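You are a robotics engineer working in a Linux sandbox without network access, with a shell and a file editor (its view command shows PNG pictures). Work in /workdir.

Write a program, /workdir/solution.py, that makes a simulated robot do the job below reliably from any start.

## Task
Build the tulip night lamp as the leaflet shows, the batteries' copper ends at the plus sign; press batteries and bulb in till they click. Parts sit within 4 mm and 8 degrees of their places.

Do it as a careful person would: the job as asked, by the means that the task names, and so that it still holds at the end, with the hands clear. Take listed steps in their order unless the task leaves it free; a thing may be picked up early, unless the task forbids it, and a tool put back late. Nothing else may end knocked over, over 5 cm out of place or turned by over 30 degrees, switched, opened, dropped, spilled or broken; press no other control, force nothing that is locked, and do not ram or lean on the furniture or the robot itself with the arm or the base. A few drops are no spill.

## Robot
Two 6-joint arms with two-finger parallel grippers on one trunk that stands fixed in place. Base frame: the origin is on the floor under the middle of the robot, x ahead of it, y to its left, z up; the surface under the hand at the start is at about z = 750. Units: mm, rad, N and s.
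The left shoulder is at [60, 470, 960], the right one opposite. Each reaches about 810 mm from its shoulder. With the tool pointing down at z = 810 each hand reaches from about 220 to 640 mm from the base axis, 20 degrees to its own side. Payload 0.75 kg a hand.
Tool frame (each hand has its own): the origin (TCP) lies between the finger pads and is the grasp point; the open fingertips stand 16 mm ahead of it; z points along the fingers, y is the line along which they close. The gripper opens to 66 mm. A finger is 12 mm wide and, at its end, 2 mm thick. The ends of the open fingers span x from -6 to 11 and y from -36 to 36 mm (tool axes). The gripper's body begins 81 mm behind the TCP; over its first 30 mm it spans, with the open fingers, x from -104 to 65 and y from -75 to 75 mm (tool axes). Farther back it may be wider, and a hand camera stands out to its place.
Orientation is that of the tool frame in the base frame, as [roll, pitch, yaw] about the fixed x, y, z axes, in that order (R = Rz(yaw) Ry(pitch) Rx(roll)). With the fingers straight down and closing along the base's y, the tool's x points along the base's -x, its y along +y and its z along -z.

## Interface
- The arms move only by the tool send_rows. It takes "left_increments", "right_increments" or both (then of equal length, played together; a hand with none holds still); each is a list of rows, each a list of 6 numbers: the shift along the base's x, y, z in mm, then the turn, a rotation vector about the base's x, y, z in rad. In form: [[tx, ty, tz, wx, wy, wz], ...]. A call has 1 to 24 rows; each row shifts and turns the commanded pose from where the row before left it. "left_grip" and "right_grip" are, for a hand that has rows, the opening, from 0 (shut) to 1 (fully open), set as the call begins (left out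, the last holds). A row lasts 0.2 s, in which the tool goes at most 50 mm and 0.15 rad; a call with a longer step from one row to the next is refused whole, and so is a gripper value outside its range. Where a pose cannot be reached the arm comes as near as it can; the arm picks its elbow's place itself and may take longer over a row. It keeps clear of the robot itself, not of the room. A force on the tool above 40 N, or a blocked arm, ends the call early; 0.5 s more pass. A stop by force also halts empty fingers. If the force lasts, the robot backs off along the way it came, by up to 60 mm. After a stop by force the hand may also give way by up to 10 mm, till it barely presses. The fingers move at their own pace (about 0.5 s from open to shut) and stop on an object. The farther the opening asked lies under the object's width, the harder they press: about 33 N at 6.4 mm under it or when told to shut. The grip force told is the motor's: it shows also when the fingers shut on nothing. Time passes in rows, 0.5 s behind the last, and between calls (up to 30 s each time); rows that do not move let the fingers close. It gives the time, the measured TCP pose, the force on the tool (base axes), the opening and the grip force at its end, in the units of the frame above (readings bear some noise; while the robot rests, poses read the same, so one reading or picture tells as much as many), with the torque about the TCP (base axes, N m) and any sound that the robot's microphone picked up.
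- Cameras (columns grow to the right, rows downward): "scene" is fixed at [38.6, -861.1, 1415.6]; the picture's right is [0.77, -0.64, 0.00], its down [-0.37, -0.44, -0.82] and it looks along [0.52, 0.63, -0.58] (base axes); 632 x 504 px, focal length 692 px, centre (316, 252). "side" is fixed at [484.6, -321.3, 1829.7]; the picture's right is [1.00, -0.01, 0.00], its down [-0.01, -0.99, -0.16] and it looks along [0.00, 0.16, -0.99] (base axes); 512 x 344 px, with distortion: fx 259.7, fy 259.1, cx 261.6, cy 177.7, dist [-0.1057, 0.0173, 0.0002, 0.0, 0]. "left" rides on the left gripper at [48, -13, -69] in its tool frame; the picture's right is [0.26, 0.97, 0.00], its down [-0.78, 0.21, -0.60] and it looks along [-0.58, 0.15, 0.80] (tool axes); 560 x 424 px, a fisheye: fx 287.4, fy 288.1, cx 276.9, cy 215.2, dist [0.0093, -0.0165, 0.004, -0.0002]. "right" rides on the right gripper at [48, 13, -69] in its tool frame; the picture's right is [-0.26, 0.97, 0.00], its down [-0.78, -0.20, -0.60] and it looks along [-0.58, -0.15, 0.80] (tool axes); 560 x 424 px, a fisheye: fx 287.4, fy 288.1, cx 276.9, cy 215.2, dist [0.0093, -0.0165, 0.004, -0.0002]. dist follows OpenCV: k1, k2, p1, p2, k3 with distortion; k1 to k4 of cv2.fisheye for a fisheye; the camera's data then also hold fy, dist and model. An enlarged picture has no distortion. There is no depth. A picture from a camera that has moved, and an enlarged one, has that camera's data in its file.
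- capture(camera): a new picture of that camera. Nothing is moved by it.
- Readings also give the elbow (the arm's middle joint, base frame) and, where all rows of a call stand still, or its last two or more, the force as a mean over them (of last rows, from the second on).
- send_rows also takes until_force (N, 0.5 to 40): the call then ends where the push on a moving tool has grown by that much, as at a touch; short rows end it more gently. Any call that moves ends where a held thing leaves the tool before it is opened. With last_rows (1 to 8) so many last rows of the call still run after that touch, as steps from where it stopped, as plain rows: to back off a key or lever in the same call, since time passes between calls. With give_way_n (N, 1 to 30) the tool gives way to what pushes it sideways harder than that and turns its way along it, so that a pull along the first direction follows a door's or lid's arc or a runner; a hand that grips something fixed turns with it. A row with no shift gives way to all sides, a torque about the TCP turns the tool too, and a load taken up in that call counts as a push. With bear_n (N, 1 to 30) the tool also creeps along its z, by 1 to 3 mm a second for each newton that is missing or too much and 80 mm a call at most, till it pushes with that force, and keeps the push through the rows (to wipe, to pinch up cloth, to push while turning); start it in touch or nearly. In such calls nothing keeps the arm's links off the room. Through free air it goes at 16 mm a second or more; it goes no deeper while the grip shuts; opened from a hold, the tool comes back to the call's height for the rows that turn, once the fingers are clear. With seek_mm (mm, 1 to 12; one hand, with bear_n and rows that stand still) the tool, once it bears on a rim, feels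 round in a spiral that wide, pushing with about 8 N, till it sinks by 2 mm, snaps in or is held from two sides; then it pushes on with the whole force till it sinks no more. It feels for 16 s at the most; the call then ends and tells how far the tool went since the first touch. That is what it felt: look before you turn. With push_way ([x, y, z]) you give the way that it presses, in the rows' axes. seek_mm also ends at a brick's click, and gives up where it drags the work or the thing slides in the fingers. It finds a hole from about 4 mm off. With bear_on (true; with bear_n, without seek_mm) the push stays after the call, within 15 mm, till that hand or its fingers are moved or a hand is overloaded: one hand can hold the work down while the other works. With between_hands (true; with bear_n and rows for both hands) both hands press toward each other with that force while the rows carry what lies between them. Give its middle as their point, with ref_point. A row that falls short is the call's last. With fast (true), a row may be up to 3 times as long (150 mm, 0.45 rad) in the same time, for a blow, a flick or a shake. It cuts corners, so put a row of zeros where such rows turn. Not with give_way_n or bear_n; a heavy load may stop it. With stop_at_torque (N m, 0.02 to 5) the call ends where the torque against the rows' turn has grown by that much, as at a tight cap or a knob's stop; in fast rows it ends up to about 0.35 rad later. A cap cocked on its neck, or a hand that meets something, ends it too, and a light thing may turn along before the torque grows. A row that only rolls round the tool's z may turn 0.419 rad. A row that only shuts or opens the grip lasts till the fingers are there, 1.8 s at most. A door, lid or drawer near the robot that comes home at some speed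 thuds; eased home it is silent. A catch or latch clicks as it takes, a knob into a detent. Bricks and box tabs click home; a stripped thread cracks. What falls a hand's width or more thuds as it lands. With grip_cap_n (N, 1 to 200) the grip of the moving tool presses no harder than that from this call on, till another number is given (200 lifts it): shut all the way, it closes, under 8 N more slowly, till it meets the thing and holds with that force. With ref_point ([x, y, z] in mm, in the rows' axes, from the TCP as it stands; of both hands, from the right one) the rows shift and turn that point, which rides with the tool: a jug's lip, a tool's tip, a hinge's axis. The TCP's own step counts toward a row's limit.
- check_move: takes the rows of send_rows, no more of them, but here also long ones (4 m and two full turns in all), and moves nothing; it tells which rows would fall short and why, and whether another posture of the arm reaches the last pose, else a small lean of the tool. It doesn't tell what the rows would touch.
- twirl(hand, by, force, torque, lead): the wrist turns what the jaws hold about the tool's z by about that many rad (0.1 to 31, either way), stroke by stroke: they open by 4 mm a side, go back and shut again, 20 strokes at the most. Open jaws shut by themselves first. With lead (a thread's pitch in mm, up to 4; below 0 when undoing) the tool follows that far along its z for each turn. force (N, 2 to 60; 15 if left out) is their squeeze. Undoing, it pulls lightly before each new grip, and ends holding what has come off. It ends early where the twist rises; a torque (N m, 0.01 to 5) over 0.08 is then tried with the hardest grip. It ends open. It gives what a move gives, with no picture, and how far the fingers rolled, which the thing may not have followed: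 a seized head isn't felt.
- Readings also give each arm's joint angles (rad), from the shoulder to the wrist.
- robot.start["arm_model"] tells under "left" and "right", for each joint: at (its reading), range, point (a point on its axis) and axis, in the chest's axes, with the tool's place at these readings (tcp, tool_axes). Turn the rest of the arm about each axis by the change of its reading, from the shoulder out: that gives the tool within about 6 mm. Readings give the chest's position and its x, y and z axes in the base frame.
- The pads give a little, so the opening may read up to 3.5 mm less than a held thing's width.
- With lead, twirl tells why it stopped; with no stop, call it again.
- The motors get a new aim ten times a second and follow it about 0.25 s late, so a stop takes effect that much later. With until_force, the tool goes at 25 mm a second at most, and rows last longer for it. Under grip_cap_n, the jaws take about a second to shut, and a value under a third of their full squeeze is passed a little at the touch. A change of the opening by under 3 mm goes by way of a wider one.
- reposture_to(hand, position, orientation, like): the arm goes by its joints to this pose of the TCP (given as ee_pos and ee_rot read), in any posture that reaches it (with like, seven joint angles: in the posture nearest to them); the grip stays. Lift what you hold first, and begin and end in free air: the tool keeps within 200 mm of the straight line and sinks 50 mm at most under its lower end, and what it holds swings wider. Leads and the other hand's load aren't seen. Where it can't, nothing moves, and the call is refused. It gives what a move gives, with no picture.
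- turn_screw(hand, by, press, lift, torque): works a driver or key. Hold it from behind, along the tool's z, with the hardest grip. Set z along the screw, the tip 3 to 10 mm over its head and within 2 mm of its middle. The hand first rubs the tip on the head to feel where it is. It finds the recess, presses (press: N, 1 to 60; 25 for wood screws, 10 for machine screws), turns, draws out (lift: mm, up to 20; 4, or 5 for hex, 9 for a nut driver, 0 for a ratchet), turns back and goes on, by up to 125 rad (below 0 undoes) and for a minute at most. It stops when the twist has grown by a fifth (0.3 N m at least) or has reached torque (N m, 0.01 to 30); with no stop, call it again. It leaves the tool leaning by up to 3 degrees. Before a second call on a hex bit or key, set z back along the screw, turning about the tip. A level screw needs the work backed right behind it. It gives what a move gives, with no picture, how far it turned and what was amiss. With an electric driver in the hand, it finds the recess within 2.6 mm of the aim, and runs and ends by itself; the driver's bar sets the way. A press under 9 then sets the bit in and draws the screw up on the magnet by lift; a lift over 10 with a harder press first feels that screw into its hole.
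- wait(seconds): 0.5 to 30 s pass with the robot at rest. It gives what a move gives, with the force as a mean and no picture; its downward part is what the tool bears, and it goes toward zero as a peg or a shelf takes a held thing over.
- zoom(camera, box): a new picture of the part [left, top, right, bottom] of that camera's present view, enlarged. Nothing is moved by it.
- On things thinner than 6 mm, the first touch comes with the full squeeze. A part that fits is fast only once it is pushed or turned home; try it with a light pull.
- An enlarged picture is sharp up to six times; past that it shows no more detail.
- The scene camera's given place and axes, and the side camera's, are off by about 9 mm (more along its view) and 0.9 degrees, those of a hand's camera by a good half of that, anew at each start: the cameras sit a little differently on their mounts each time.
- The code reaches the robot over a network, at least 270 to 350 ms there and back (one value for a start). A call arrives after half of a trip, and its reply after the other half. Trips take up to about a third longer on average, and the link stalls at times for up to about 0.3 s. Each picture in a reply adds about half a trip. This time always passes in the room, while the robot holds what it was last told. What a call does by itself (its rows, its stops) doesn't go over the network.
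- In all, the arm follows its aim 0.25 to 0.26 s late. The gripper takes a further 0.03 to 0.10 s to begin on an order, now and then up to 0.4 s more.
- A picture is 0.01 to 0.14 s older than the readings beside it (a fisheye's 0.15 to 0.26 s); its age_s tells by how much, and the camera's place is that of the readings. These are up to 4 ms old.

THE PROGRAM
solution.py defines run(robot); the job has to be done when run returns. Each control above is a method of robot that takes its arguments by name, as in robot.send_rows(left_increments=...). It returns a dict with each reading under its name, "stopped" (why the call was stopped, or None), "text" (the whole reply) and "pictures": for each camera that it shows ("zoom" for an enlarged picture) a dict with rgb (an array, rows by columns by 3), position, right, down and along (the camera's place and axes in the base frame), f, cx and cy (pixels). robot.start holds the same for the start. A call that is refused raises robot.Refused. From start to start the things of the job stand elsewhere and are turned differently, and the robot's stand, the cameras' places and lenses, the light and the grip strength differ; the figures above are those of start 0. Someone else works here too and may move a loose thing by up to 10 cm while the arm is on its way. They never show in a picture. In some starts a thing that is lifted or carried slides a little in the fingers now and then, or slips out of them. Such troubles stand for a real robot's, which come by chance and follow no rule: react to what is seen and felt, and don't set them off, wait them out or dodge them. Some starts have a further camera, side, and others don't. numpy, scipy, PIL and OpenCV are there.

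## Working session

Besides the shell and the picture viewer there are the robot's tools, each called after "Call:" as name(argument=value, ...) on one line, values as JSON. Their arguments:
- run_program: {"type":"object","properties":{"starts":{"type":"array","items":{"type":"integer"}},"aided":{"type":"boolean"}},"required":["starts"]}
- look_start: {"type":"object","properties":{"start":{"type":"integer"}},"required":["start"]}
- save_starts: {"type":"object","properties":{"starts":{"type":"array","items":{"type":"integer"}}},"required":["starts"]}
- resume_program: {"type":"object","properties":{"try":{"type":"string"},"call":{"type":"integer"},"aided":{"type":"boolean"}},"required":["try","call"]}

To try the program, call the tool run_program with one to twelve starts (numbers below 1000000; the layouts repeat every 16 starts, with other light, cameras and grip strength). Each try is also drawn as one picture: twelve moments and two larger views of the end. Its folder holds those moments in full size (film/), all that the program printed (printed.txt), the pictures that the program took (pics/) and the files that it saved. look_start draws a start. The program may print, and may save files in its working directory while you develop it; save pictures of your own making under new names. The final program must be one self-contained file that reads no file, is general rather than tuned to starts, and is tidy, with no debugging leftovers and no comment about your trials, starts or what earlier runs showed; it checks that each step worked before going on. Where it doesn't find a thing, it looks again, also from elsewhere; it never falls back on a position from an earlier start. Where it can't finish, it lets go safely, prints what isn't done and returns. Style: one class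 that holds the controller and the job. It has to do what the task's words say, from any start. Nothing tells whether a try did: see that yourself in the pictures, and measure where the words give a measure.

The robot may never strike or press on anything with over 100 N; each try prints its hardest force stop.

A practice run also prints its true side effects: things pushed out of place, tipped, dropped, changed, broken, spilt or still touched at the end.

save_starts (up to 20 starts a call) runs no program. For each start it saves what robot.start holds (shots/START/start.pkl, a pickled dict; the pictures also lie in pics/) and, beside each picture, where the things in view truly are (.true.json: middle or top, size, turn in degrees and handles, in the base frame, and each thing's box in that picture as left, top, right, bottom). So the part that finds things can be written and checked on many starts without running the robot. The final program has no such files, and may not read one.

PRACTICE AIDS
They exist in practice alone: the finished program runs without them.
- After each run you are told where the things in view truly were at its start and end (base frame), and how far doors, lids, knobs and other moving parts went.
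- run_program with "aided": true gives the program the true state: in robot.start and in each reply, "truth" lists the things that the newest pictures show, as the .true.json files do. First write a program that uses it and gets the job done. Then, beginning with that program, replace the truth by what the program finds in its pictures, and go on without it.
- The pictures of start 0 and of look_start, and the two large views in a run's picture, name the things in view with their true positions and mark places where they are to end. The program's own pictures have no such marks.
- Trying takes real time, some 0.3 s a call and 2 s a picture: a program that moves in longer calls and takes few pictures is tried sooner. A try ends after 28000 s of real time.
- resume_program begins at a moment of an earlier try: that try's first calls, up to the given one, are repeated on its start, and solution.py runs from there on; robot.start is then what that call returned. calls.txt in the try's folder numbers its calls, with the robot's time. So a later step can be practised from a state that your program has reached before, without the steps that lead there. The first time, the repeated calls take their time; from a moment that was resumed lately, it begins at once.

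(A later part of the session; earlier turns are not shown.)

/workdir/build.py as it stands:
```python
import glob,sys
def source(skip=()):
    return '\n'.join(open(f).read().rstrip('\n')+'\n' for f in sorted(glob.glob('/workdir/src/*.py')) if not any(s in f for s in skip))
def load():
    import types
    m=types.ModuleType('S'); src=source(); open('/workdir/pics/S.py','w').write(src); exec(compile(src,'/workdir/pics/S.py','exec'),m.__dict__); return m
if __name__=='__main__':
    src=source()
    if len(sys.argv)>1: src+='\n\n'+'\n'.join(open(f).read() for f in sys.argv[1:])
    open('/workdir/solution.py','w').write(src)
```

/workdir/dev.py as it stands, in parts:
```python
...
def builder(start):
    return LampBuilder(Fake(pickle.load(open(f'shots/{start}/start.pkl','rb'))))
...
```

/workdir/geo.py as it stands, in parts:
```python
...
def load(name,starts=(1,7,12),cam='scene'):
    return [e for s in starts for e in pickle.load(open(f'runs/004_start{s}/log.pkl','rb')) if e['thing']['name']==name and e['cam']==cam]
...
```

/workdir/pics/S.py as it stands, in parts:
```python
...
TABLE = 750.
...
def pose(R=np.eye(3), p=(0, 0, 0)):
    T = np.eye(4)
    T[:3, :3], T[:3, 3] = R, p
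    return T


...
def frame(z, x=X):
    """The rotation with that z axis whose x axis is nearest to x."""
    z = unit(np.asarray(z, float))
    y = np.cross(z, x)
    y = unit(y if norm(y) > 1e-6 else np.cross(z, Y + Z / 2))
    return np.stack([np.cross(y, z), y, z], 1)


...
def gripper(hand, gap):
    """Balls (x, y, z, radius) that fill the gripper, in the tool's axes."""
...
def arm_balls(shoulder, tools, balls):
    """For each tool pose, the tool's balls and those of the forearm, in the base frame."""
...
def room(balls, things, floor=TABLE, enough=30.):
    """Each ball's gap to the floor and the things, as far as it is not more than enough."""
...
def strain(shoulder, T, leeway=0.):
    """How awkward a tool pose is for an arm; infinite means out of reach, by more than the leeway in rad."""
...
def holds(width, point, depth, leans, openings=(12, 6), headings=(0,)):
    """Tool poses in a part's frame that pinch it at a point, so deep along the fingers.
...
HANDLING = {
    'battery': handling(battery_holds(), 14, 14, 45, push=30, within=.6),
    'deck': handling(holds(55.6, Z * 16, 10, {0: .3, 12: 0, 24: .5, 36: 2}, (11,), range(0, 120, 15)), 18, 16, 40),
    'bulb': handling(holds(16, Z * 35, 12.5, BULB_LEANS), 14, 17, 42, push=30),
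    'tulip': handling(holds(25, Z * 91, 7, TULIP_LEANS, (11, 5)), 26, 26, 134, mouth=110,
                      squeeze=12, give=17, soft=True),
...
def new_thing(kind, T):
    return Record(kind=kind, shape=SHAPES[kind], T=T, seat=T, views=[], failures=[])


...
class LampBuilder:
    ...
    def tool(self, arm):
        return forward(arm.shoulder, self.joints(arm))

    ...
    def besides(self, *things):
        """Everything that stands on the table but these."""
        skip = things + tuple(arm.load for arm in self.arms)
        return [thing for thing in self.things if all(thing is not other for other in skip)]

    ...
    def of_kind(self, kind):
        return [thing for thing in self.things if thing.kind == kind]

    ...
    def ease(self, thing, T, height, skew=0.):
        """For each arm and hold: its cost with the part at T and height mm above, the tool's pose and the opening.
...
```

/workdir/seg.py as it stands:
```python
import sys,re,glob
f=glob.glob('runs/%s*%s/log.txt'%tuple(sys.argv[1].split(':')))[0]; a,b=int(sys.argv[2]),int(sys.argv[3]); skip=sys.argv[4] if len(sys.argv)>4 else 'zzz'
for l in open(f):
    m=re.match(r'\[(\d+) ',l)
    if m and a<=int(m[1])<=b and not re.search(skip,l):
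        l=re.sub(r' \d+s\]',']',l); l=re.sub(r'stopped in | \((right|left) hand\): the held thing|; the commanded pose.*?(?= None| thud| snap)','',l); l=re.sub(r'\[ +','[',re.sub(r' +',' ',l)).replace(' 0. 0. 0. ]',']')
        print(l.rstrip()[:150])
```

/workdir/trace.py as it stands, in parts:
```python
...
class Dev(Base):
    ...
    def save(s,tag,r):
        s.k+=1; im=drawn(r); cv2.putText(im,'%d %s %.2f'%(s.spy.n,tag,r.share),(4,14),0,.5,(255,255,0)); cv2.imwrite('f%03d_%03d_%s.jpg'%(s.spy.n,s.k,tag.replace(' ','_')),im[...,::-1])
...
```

```bash
cd /workdir; python3 - <<'E'
from PIL import Image
a=Image.open('runs/031_start120/film/06_447s.png'); print(a.size)
b=Image.open('shots/8/pics/000_scene.png')
M=Image.new('RGB',(a.width+b.width,max(a.height,b.height))); M.paste(a,(0,0)); M.paste(b,(a.width,0)); M.save('/tmp/m.png')
E
grep -h "things" runs/031_start120/log.txt; sed -n 40,80p dev.py; grep -h "plan bulb" runs/0*_start{8,24,40,56,72,88,104}/log.txt; python3 - <<'E'
import json,glob
T={}
for f in glob.glob('/workdir/shots/8/pics/*.true.json'):
    for t in json.load(open(f))['things']: T[t['name'],tuple(t['centre'])]=t
for t in T.values():
    if 'lilac' not in t['name']: print(t['name'],t['centre'],t['size'],t['yaw'])
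E
```

```text
(640, 400)
[91 173s] things stand[0. 0. 0.] foot[ 513. -203.  750.] board[436.  40. 750.] leaflet[ 630. -100.  750.] tulip[477. 115. 758.] tulip[477.  40. 758.] tulip[478. -35. 758.] battery[ 369. -183.  759.] battery[453. 176. 753.] ring[351. 114. 750.] bulb[524. -37. 747.] deck[ 417. -406.  759.] dome[ 534. -593.  757.]

import json,glob
def loadpic(f):
    p=json.load(open(f[:-4]+'.json')); p['rgb']=np.array(Image.open(f).convert('RGB')); return p
class Fake:
    def __init__(s,start): s.start=start
def builder(start):
    return LampBuilder(Fake(pickle.load(open(f'shots/{start}/start.pkl','rb'))))
def review(b,hand,p):
    arm=b.arms[hand]; arm.q=inverse(hand,camera_of(p)@inv(arm.mount))
    class R:
        def zoom(s,**k): return dict(pictures=dict(zoom=p))
        def capture(s,**k): return dict(pictures={hand:p})
    b.robot=R(); return b.look(hand) if 'model' in p else b.look(hand,np.zeros(3),10)
def show(v,shape,T,k=1,crop=None,others=()):
    f=fit([v],shape,T,FINEST,[1e-3]*3+[1e-5]*3,others=others); return draw(v,f.edges[0],T,k,crop)
def rect(v,T,xr,yr,k=10,grid=5):
    xs=np.arange(xr[0],xr[1],1/k); ys=np.arange(yr[1],yr[0],-1/k)
    uv=pixels_of(v,apply(T,np.stack(np.broadcast_arrays(xs[None],ys[:,None],0.),-1))).astype(np.float32)
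    im=(255*(np.clip(cv2.remap(v.tone,uv[...,0],uv[...,1],cv2.INTER_CUBIC),0,255)/255.)**.8).astype(np.uint8)
    for x in range(int(np.ceil(xr[0]/grid))*grid,int(xr[1]),grid):
        for y in range(int(np.ceil(yr[0]/grid))*grid,int(yr[1]),grid):
            cv2.drawMarker(im,(int(round((x-xr[0])*k)),int(round((yr[1]-y)*k))),(0,255,255) if x%(2*grid)==0 and y%(2*grid)==0 else (0,100,255),cv2.MARKER_CROSS,5,1)
        if x%(2*grid)==0: cv2.putText(im,str(x),(int((x-xr[0])*k)-6,10),0,0.4,(255,255,0))
    for y in range(int(np.ceil(yr[0]/2/grid))*2*grid,int(yr[1]),2*grid): cv2.putText(im,str(y),(0,int((yr[1]-y)*k)+3),0,0.4,(255,255,0))
    return im
def side(v,T):
    a=T[:3,2]; n=v.T[:3,3]-T[:3,3]; n=unit(n-a*(n@a)); return pose(np.stack([np.cross(a,n),a,n],1),T[:3,3])
def drawfit(r,i,size=400):
    v,e=r.scaled[i],r.edges[i]
    return draw(v,e,shifted(r.T,r.slips[i]),max(1,int(900/v.tone.shape[0])),size) if e is not None else np.zeros((size,size,3),np.uint8)
def tune(make,par,free,cases,spreads,rounds=3,error=1.5,play=.7):
    from scipy.spatial import cKDTree
    for it in range(rounds):
        shape=make(**par); alts=[make(**{**par,k:par[k]+.02}) for k in free]; n=len(free); H=np.eye(n)*2.; b=np.zeros(n); sh=[]
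        for c in cases:
            f=fit(c[0],shape,c[1],error,spreads,play=play); c[1]=f.T; sh+=f.shares; m=len(c[0])
            Hc=np.zeros((n+6+3*m,)*2); bc=np.zeros(n+6+3*m); Hc[n:n+6,n:n+6]=np.diag(1/np.array(spreads,float)**2); Hc[n+6:,n+6:]=np.eye(3*m)/play**2*10
            for i,(v,e) in enumerate(zip(f.scaled,f.edges)):
                if e is None or f.shares[i]<.3: continue
                T=shifted(f.T,f.slips[i]); r,J=misfit(v,e,T); eye=apply(inv(T),v.T[:3,3]); A=np.zeros((len(r),n+6+3*m))
[231 595s] plan bulb [520.  -31.9 753.4] right cost 30.2 via [ 385.5 -199.5  755.2] lean 110 gap 22
[242 629s] plan bulb [520.1 -31.9 753.1] right cost 31.1 via [ 385.5 -199.5  755.2] lean 110 gap 28
[267 692s] plan bulb [518.8 -31.9 753. ] right cost 34.9 via [ 385.5 -199.5  755.2] lean 110 gap 28
[278 726s] plan bulb [520.1 -31.8 753.1] right cost 33.3 via [ 385.5 -199.5  755.2] lean 110 gap 22
[290 759s] plan bulb [520.2 -32.5 753.5] right cost 31.3 via [ 385.5 -199.5  755.2] lean 110 gap 28
[313 821s] plan bulb [520.3 -32.6 753.8] right cost 31.0 via [ 385.5 -199.5  755.2] lean 110 gap 22
[340 889s] plan bulb [ 384.5 -198.   755.3] right cost 0.8 final lean 55 gap 28
[270 682s] plan bulb [519.8 -33.9 753.8] right cost 38.7 via [ 353.2 -120.   755.2] lean 110 gap 28
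[278 710s] plan bulb [524.  -38.6 754. ] right cost 31.3 via [ 386.9 -139.5  755.2] lean 130 gap 55
[309 783s] plan bulb [ 384.2 -136.4  754.4] right cost 1.1 final lean 65 gap 28
[220 517s] plan bulb [519.4 -30.8 753.6] right cost 29.1 via [ 384.1 -199.5  755.2] lean 110 gap 28
[234 557s] plan bulb [519.8 -30.9 753.8] right cost 29.2 via [ 384.1 -199.5  755.2] lean 110 gap 22
[262 624s] plan bulb [ 382.1 -199.9  754. ] right cost 1.1 final lean 65 gap 28
[282 766s] plan bulb [521.3 -35.  754.3] right cost 25.8 via [ 354.5 -117.   755.2] lean 110 gap 28
[298 812s] plan bulb [521.1 -35.4 754.3] right cost 26.6 via [ 387.4 -136.5  755.2] lean 110 gap 22
[331 884s] plan bulb [ 386.9 -134.5  754.7] right cost 1.0 final lean 55 gap 28
[276 711s] plan bulb [519.7 -31.  754.2] right cost 30.3 via [ 351.9 -117.   755.2] lean 110 gap 28
[308 776s] plan bulb [ 351.9 -115.9  754.5] right cost 1.2 final lean 65 gap 28
[337 873s] plan bulb [ 546.1 -267.9  810.3] right cost 3.7 final lean 90 gap 28
wooden lamp foot [512.0, -204.0, 771.0] [132.0, 132.0, 43.0] 125.0
green moss deck [416.0, -406.0, 770.0] [112.0, 112.0, 25.0] 44.0
pink chenille tulip [478.0, 115.0, 810.0] [26.0, 26.0, 105.0] -90.0
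pink chenille tulip [478.0, 40.0, 810.0] [26.0, 26.0, 105.0] -90.0
pink chenille tulip [478.0, -35.0, 810.0] [26.0, 26.0, 105.0] -90.0
clear dome [528.0, -593.0, 842.0] [111.0, 111.0, 168.0] -162.0
pink bow ring [357.0, 113.0, 765.0] [44.0, 35.0, 15.0] 124.0
teal battery [455.0, 173.0, 757.0] [50.0, 14.0, 14.0] 180.0
teal battery [372.0, -189.0, 757.0] [50.0, 14.0, 14.0] 108.0
plug-in bulb [543.0, -28.0, 757.0] [16.0, 16.0, 46.0] 106.0
tulip board [435.0, 40.0, 764.0] [240.0, 170.0, 28.0] -90.0
dome board [448.0, -488.0, 754.0] [310.0, 170.0, 8.0] -92.0
night lamp leaflet [750.0, -97.0, 926.0] [280.0, 243.0, 352.0] -88.0
green floral tape roll [610.0, 295.0, 756.0] [62.0, 62.0, 12.0] -90.0grep: runs/0*_start8/log.txt: No such file or directory
grep: runs/0*_start56/log.txt: No such file or directory
```

View /tmp/m.png

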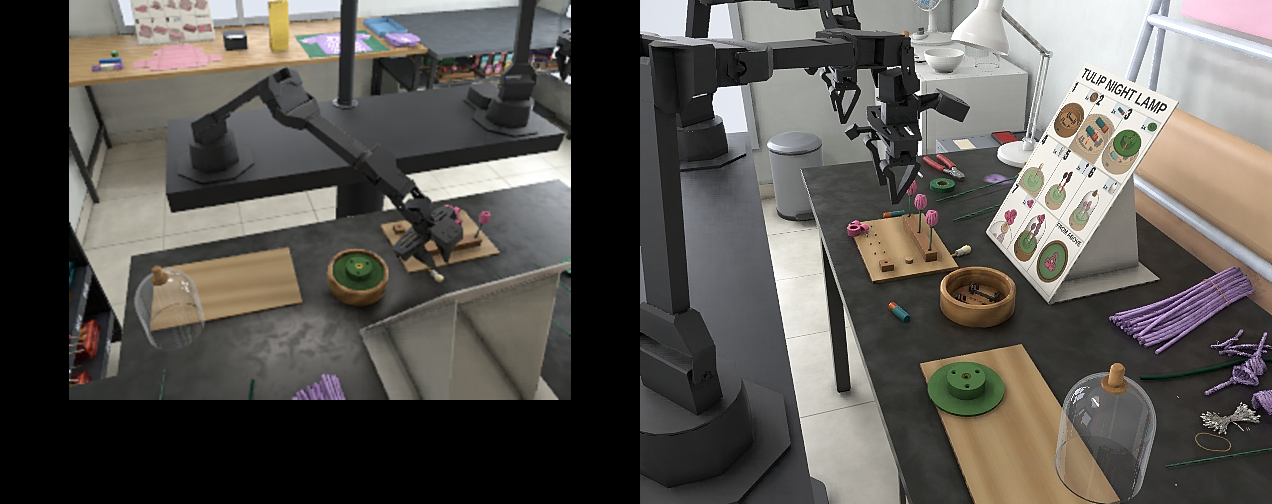

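```bash
cd /workdir; ls runs/031_start120/state*; cat > c1.py <<'E'
from dev import *
def restore(f,start=0):
    s=builder(start); st=pickle.load(open(f,'rb'))
    for a,d in zip(s.arms,st['arms']): vars(a).update(d)
    s.things=[new_thing(k,T) for k,T,_ in st['things']]; s.foot=(s.of_kind('foot')+s.of_kind('lamp'))[0]; s.board=s.of_kind('board')[0]; s.floor=TABLE+12
    s.lamp=[s.foot]+[t for x,t in zip(st['things'],s.things) if x[2]]
    return s
def lean_of(h): return np.degrees(np.arctan2(-h.T[2,0],-h.T[2,2]))
def why(b,t,w):
    bl=arm_balls(w.arm.shoulder,w.tool[None],gripper(w.arm.name,round(w.gap)))[0]
    return '%s lean %.0f g%.0f cost %.1f strain %.1f z%s'%(w.arm.name,lean_of(w.hold),w.gap,w.cost,strain(w.arm.shoulder,w.tool[None])[0],w.tool[:3,2])+''.join(' | %s %.1f r%.0f'%(x.kind,(r:=room(bl,[x],0)).min(),bl[r.argmin(),3]) for x in b.besides(t) if (room(bl,[x],0)-.6*bl[:,3]).min()<3)+' floor %.1f'%room(bl,[]).min()
if __name__=='__main__':
    b=restore('runs/031_start120/state_214.pkl'); t=b.of_kind('bulb')[0]; print(t.T)
    t.T=pose(frame([np.cos(.28),np.sin(.28),.09],Z),(521,-33.6,754))
    for sk in (-1.2,-1,-.7,-.35,0,.35,.7,1,1.2):
        for w in sorted(b.ease(t,t.T,39,sk),key=lambda w:w.cost)[:2]: print(sk,why(b,t,w))
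    b.things=[x for x in b.things if not (x.kind=='tulip' and x.T[1,3]<0)]
    for w in sorted(b.ease(t,t.T,39),key=lambda w:w.cost)[:4]: print('no tulip',why(b,t,w))
E
python3 c1.py
```

```text
runs/031_start120/state_091.pkl
runs/031_start120/state_157.pkl
runs/031_start120/state_186.pkl
runs/031_start120/state_214.pkl
runs/031_start120/state_380.pkl
runs/031_start120/state_426.pkl
runs/031_start120/state_519.pkl
runs/031_start120/state_563.pkl
runs/031_start120/state_606.pkl
[[ -0.13   0.3    0.95 524.3 ]
 [ -0.06  -0.95   0.29 -37.07]
 [  0.99  -0.02   0.14 747.25]
 [  0.     0.     0.     1.  ]]
-1.2 left lean 130 g66 cost 63.6 strain 1.9 z[ 0.35 -0.57 -0.74] | board -1.6 r3 | tulip 7.7 r38 | tulip -7.3 r32 | tulip -1.0 r14 floor -3.7
-1.2 left lean 130 g66 cost 63.6 strain 1.9 z[ 0.35 -0.57 -0.74] | board -1.6 r3 | tulip 7.7 r38 | tulip -7.3 r32 | tulip -1.0 r14 floor -3.7
-1 right lean 90 g66 cost 78.2 strain 2.4 z[ 0.3   0.28 -0.91] | board -6.2 r5 | tulip 3.6 r16 floor -10.9
-1 right lean 90 g66 cost 78.2 strain 2.4 z[ 0.3   0.28 -0.91] | board -6.2 r5 | tulip 3.6 r16 floor -10.9
-0.7 right lean 90 g49 cost 61.9 strain 3.3 z[ 0.22  0.34 -0.92] | board 4.8 r6 | tulip -9.0 r16 floor -7.2
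-0.7 right lean 90 g55 cost 67.0 strain 3.3 z[ 0.22  0.34 -0.92] | board 3.3 r6 | tulip -9.0 r16 floor -8.4
-0.35 right lean 110 g40 cost 59.3 strain 2.4 z[ 0.43  0.16 -0.89] | tulip 6.9 r14 | tulip -6.0 r32 floor -3.6
-0.35 right lean 110 g34 cost 59.3 strain 2.4 z[ 0.43  0.16 -0.89] | tulip 6.9 r14 | tulip -6.0 r32 floor -3.0
0 right lean 110 g28 cost 23.7 strain 0.8 z[ 0.31  0.43 -0.85] | tulip -1.8 r14 floor -4.3
0 right lean 110 g22 cost 23.7 strain 0.8 z[ 0.31  0.43 -0.85] | tulip -1.8 r14 floor -3.3
0.35 right lean 110 g40 cost 47.1 strain 2.3 z[ 0.16  0.49 -0.86] | tulip -7.4 r14 floor -5.8
0.35 right lean 110 g34 cost 47.1 strain 2.3 z[ 0.16  0.49 -0.86] | tulip -7.4 r14 floor -4.9
0.7 right lean 130 g49 cost 48.6 strain 1.1 z[ 0.2   0.7  -0.69] | tulip -1.1 r14 floor -8.0
0.7 right lean 130 g55 cost 55.2 strain 1.1 z[ 0.2   0.7  -0.69] | board 3.4 r2 | tulip -1.1 r14 floor -8.8
1 right lean 130 g66 cost 30.4 strain 1.5 z[ 0.12  0.67 -0.73] | lamp 4.8 r16 | board -3.6 r2 | tulip 6.6 r14 floor -4.1
1 right lean 130 g66 cost 30.4 strain 1.5 z[ 0.12  0.67 -0.73] | lamp 4.8 r16 | board -3.6 r2 | tulip 6.6 r14 floor -4.1
1.2 right lean 130 g66 cost 45.7 strain 1.5 z[ 0.12  0.66 -0.74] | lamp 2.3 r16 | board -5.4 r3 | tulip 5.4 r10 | deck 12.0 r16 floor -3.5
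1.2 right lean 130 g66 cost 45.7 strain 1.5 z[ 0.12  0.66 -0.74] | lamp 2.3 r16 | board -5.4 r3 | tulip 5.4 r10 | deck 12.0 r16 floor -3.5
no tulip right lean 110 g22 cost 8.4 strain 1.7 z[ 0.36  0.28 -0.89] | tulip 10.5 r14 floor -1.5
no tulip right lean -110 g22 cost 8.6 strain 1.7 z[ 0.36  0.28 -0.89] | tulip 9.9 r14 floor -1.5
no tulip right lean 110 g28 cost 10.4 strain 1.7 z[ 0.36  0.28 -0.89] | tulip 10.5 r14 floor -2.0
no tulip right lean -110 g28 cost 10.6 strain 1.7 z[ 0.36  0.28 -0.89] | tulip 9.9 r14 floor -2.0
```

```bash
cd /workdir; cat > c2.py <<'E'
from c1 import *
b=restore('runs/031_start120/state_214.pkl'); t=b.of_kind('bulb')[0]
t.T=pose(frame([np.cos(.28),np.sin(.28),.09],Z),(521,-33.6,754.5))
for z in (35,40,43):
  for depth in (12.5,15):
    HANDLING['bulb'].holds=holds(16,Z*z,depth,{s*l:0 for l in (65,75,82,90,100,110,120,130,145) for s in (1,-1)})
    for sk in (0,.35):
      for w in sorted(b.ease(t,t.T,39,sk),key=lambda w:w.cost)[:3 if sk==0 else 1]: print(z,depth,sk,why(b,t,w))
E
python3 c2.py
```

```text
35 12.5 0 right lean -100 g22 cost 16.3 strain 4.9 z[ 0.15  0.4  -0.91] | tulip 10.1 r19 floor -1.9
35 12.5 0 right lean -100 g28 cost 20.6 strain 4.9 z[ 0.15  0.4  -0.91] | tulip 10.1 r19 floor -2.9
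35 12.5 0 right lean 110 g28 cost 23.5 strain 0.8 z[ 0.31  0.43 -0.85] | tulip -1.8 r14 floor -3.8
35 12.5 0.35 right lean 110 g40 cost 46.5 strain 2.3 z[ 0.16  0.49 -0.86] | tulip -7.3 r14 floor -5.3
35 15 0 right lean -100 g22 cost 8.8 strain 4.7 z[ 0.15  0.4  -0.91] | tulip 10.0 r14 floor 0.3
35 15 0 right lean -100 g28 cost 11.6 strain 4.7 z[ 0.15  0.4  -0.91] | tulip 10.0 r14 floor -0.7
35 15 0 right lean 110 g28 cost 24.5 strain 0.8 z[ 0.31  0.43 -0.85] | tulip -2.5 r14 floor -1.7
35 15 0.35 right lean 110 g40 cost 45.1 strain 2.1 z[ 0.16  0.49 -0.86] | tulip -7.3 r14 floor -3.2
40 12.5 0 right lean -110 g28 cost 21.6 strain 2.2 z[ 0.31  0.43 -0.85] | tulip -1.5 r14 floor -3.4
40 12.5 0 right lean -110 g22 cost 21.6 strain 2.2 z[ 0.31  0.43 -0.85] | tulip -1.5 r14 floor -2.4
40 12.5 0 right lean 110 g28 cost 24.8 strain 1.1 z[ 0.31  0.43 -0.85] | tulip -1.4 r16 floor -3.4
40 12.5 0.35 right lean 110 g40 cost 30.7 strain 2.8 z[ 0.26  0.36 -0.9 ] | tulip -2.8 r14 floor -1.4
40 15 0 right lean 110 g28 cost 21.9 strain 1.0 z[ 0.31  0.43 -0.85] | tulip -0.8 r16 floor -1.3
40 15 0 right lean 110 g22 cost 21.9 strain 1.0 z[ 0.31  0.43 -0.85] | tulip -0.8 r16 floor -0.3
40 15 0 right lean -110 g28 cost 24.3 strain 2.1 z[ 0.31  0.43 -0.85] | tulip -2.3 r14 floor -1.3
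40 15 0.35 right lean 110 g40 cost 31.9 strain 2.7 z[ 0.16  0.49 -0.86] | tulip -3.5 r14 floor -2.7
43 12.5 0 right lean -110 g22 cost 14.0 strain 2.3 z[ 0.31  0.43 -0.85] | tulip 1.4 r14 floor -2.1
43 12.5 0 right lean -110 g28 cost 17.1 strain 2.3 z[ 0.31  0.43 -0.85] | tulip 1.4 r14 floor -3.2
43 12.5 0 right lean 110 g28 cost 25.0 strain 1.3 z[ 0.31  0.43 -0.85] | tulip -1.4 r16 floor -3.1
43 12.5 0.35 right lean 110 g40 cost 23.3 strain 3.2 z[ 0.26  0.36 -0.9 ] | tulip -0.7 r14 floor -1.2
43 15 0 right lean -110 g28 cost 13.8 strain 2.2 z[ 0.31  0.43 -0.85] | tulip 0.6 r14 floor -1.0
43 15 0 right lean -110 g22 cost 13.8 strain 2.2 z[ 0.31  0.43 -0.85] | tulip 0.6 r14 floor -0.0
43 15 0 right lean 110 g28 cost 22.5 strain 1.1 z[ 0.31  0.43 -0.85] | tulip -0.9 r16 floor -1.0
43 15 0.35 right lean 110 g40 cost 22.9 strain 3.1 z[ 0.16  0.49 -0.86] | tulip -0.9 r14 floor -2.4
```

```bash
cd /workdir; python3 seg.py 031:120 266 335 'fit ' | grep -v -E '\-> \[[0-9.]+ -?[0-9.]+ (8|9)' | cut -c1-120; python3 scene.py 0 1 2 3 4 5 6 7 8 9 10 11 12 13 14 15
```

```text
[266] mv r [1. 4. -1.5 1.6 -3.2 -0.6] -> [556.7 -41.6 787.9] F [-6.1 -4.6 1.7] gap 28.1 g0.0
[267] mv r [-1.2 2.3 -3.8] -> [556.5 -39. 784.5] F [-6.9 -6.4 2.9] gap 28.1 g0.1
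[268] mv r [-0.4 -1.8 3.6 0.2 0.1 -0.1] -> [556.3 -40.2 786.9] F [-5.1 -5. 1.6] gap 28.1 g0.0
[269] mv r [-1. 1.4 -4.2] -> [555.1 -38.3 785.4] F [-3.7 -3.6 2.8] gap 28.1 g0.0
[270] mv r [0. -0.1 -8.8] -> [557.6 -36.3 785. ] F [-4.1 -5.5 7.4] gap 28.1 g0.1
[271] picked False
[276] plan bulb [528. -38.6 754.8] right cost 21.7 via [382.9 -322.5 755.2] lean -110 gap 22
[278] mv r [22.3 43.8 -40.1 -43.1 -59.1 84.3] -> [554.2 -43.2 787.5] F [-6.8 -6.3 2.8] gap 21.9 g0.0
[280] mv r [2. 2. 0.7 -0. -1.6 -1.7] -> [554.7 -41.2 787.7] F [-5.3 -6.2 2.4] gap 21.9 g0.0
[281] mv r [0.9 2. -4.4] -> [557.3 -38.8 784.4] F [-6.9 -6.4 2.8] gap 21.9 g0.1
[282] mv r [-1. -2.3 3.8 0.1 -0. 0.2] -> [557.1 -39.9 789.4] F [-7.8 -6.2 2. ] gap 21.9 g0.0
[283] mv r [-0.8 -1.4 -1.2 -0.1 0.1 -0.1] -> [555.9 -41.7 786.5] F [-5.7 -6.2 0.8] gap 21.9 g0.0
[284] mv r [-0.2 2. -2.2] -> [555.7 -38.3 784.6] F [-6.5 -6.9 1.4] gap 21.9 g0.0
[285] mv r [-0.3 -0.5 -8.3] -> [557.5 -37.2 784.8] F [-2.7 -3. 5.9] gap 21.9 g0.1
[286] picked False
[291] plan bulb [528.1 -38.5 754.4] right cost 24.3 via [382.9 -322.5 755.2] lean -110 gap 28
[292] mv r [40.2 63.2 -61.2 -47.3 -62. 104.7] -> [553.9 -44.6 786.9] F [-5.6 -5.2 2.3] gap 28.2 g0.1
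[294] mv r [2.1 3.7 1.1 0.2 -1.8 -1.7] -> [557.2 -40.6 787.2] F [-6. -4.2 2.9] gap 28.2 g0.0
[295] mv r [-2. 2.1 -5.2] -> [556.4 -37.6 785.5] F [-2.6 -2.8 5.4] gap 28.2 g0.1
[296] mv r [-0.2 -3.2 2.6 -0.6 0.2 0.7] -> [553.5 -40.5 784.6] F [-6.8 -6. 1.8] gap 28.2 g0.1
[297] mv r [1.8 2. -2.6] -> [556.6 -37.7 785. ] F [-7.3 -7.1 3.9] gap 28.2 g0.1
[298] mv r [-0.4 -3.2 3.1 0.1 0.2 -0.4] -> [555.3 -40.9 785. ] F [-6.5 -6.7 1.3] gap 28.2 g0.2
[299] mv r [0. 2.4 -3.] -> [556.3 -38.9 782.9] F [-6.5 -6.3 2.7] gap 28.2 g0.1
[300] mv r [-1. 0.4 -7.5] -> [557.8 -37.7 782.6] F [-3.8 -3. 5.6] gap 28.2 g0.0
[301] picked False
[306] plan bulb [527.6 -38.9 754.1] right cost 26.3 via [382.9 -322.5 755.2] lean -110 gap 22
[309] mv r [29.5 26. -56.3 -48.8 -80.6 168.9] -> [557.9 -46.5 789.9] F [-2.2 -2.4 2. ] gap 22.0 g0.1
[311] mv r [-2. 5.6 -1.8 0.9 -2.9 -0.8] -> [555.3 -42.7 785.1] F [-6.3 -6.4 2.9] gap 22.0 g0.1
[312] mv r [0.2 3.2 -0.4] -> [556.7 -38.7 785.9] F [-6.9 -6. 1.6] gap 22.0 g0.1
[313] mv r [-0.7 -2.1 2.2 -0.1 -0.1 0.1] -> [555. -39.9 785.7] F [-4.3 -3. 1.8] gap 22.0 g0.1
[314] mv r [0.1 1.5 -3.8] -> [555.1 -39.2 784.2] F [-4.4 -5.2 2.2] gap 22.0 g0.0
[315] mv r [-0.1 0.8 -8.1] -> [557.5 -37.3 784. ] F [-5.8 -5.3 5.4] gap 22.0 g0.1
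[316] picked False
[323] plan bulb [528. -38.8 754.3] right cost 26.6 via [382.9 -322.5 755.2] lean -110 gap 28
[325] mv r [32.5 21. -62.1 -30.5 -41.7 118. ] -> [556.2 -41.2 790.9] F [-6.2 -5.7 1.7] gap 28.1 g0.1
[327] mv r [-0.1 0.4 -2.6 -0.4 -3.2 -1.3] -> [556.1 -40.2 788.5] F [-5.9 -4.1 1.6] gap 28.1 g0.1
[328] mv r [-0.7 1.3 -5.2] -> [555.9 -40.5 782.2] F [-7.1 -6.3 2.4] gap 28.1 g0.0
[329] mv r [-0.6 2.1 -0.1] -> [555.2 -38.9 781. ] F [-6.3 -6.6 1.9] gap 28.1 g0.0
[330] mv r [0. 0.5 -6.5] -> [555.5 -37.5 776.3] F [-5.2 -3.1 2.7] gap 28.1 g0.1
[331] mv r [-0.3 -0.9 -8.2] -> [556. -37.3 770.7] F [-2.6 -1.8 4.6] gap 28.1 g0.1
[332] mv r [-0.7 -0.7 -2.6] -> [556.7 -36.6 770.6] F [-1.1 -1.6 5.3] gap 28.1 g0.0
[333] mv r [0. 0. 0. 0. 0. 0.] -> [556.8 -36.7 769.5] F [0. -0.7 5.1] gap 14.7 g33.1
[335] picked True
0: bat l7.9/-75* bat r1.7/75 dec r0.1/12 bul r0.6/55 tul r3.9/48 tul r0.1/33 tul r0.4/33 dom r0.5/32 rin r99.7/30*(g47 s0.7 dome -20.2 r14) 2s
1: bat l5.8/90* bat l7.8/-90* dec r0.2/12 bul l4.4/75 tul l3.9/48 tul r1.1/40 tul r0.3/33 dom r0.9/32 rin r7.0/-0* 3s
2: bat l7.4/105* bat l6.9/120* dec r0.1/12 bul r3.6/90 tul r4.3/48 tul r0.3/33 tul r0.1/25 dom r0.0/22 rin r3.5/-0 4s
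3: bat l6.5/-75* bat r0.2/90 dec r0.3/12 bul r5.6/-90* tul r0.5/33 tul r0.3/25 tul r0.1/15 dom r0.0/22 rin r2.8/30 4s
4: bat l6.3/-90* bat l6.2/-90* dec r0.3/-0 bul l10.5/75(g28 s0.0 board -1.1 r1) tul l1.1/40 tul r0.4/33 tul r0.3/25 dom r0.1/22 rin r0.6/-0 7s
5: bat l4.8/-75* bat r0.5/-90 dec r0.2/12 bul l8.1/-90* tul r0.9/40 tul r0.1/25 tul r0.2/25 dom r0.0/22 rin r0.6/-0 3s
6: bat l10.1/90*(g26 s0.0) bat r17.6/-45*(g53 s1.8) dec r0.1/12 bul r6.5/75 tul r0.8/40 tul r0.1/25 tul r0.1/25 dom r0.5/32 rin r1.9/-15 5s
7: bat l5.1/-75* bat r3.2/-90 dec r0.3/12 bul r0.9/55 tul r0.1/33 tul r0.0/25 tul r0.2/25 dom r0.2/22 rin r0.9/-15 2s
8: bat l17.6/-90*(g20 s0.0 board -0.5 r1) bat r0.4/90 dec r0.2/12 bul r29.1/110*(g28 s0.8 tulip -4.9 r14) tul r4.9/48 tul r0.4/33 tul r0.0/25 dom r0.0/22 rin r3.1/30 3s
9: bat l5.2/-75* bat r0.9/-90 dec r0.1/12 bul r7.4/90 tul l3.7/40 tul r0.5/33 tul r0.1/15 dom r0.0/22 rin r0.8/-0 3s
10: bat l24.8/-135*(g26 s2.2) bat r1.7/90 dec r0.2/12 bul r0.9/55 tul r0.7/40 tul r0.2/33 tul r0.1/25 dom r0.4/32 rin l6.3/15* 2s
11: bat r1.4/105 bat r0.6/-90 dec r0.3/-0 bul r1.3/65 tul r0.1/25 tul r0.2/25 tul r0.1/15 dom r0.0/22 rin r0.1/-0 1s
12: bat r1.8/-90 bat r0.5/-90 dec r0.1/12 bul r1.0/65 tul r0.0/25 tul r0.0/25 tul r0.2/25 dom r0.0/22 rin r1.0/-0 1s
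13: bat l5.0/-90* bat r0.5/-90 dec r0.3/-0 bul l6.0/110* tul l6.3/57 tul r1.8/40 tul r0.0/25 dom r0.0/22 rin r0.4/-0 3s
14: bat l5.9/90* bat r1.4/-75 dec r0.2/12 bul r0.8/55 tul l4.0/48 tul l1.2/40 tul r0.9/40 dom r0.8/32 rin l13.6/30*(g47 s1.8) 2s
15: bat l6.4/105* bat l9.7/-60*(g38 s0.9) dec r0.2/12 bul l1.1/55 tul l2.2/40 tul r0.9/40 tul r0.2/25 dom r0.0/22 rin r1.1/15 5s
```

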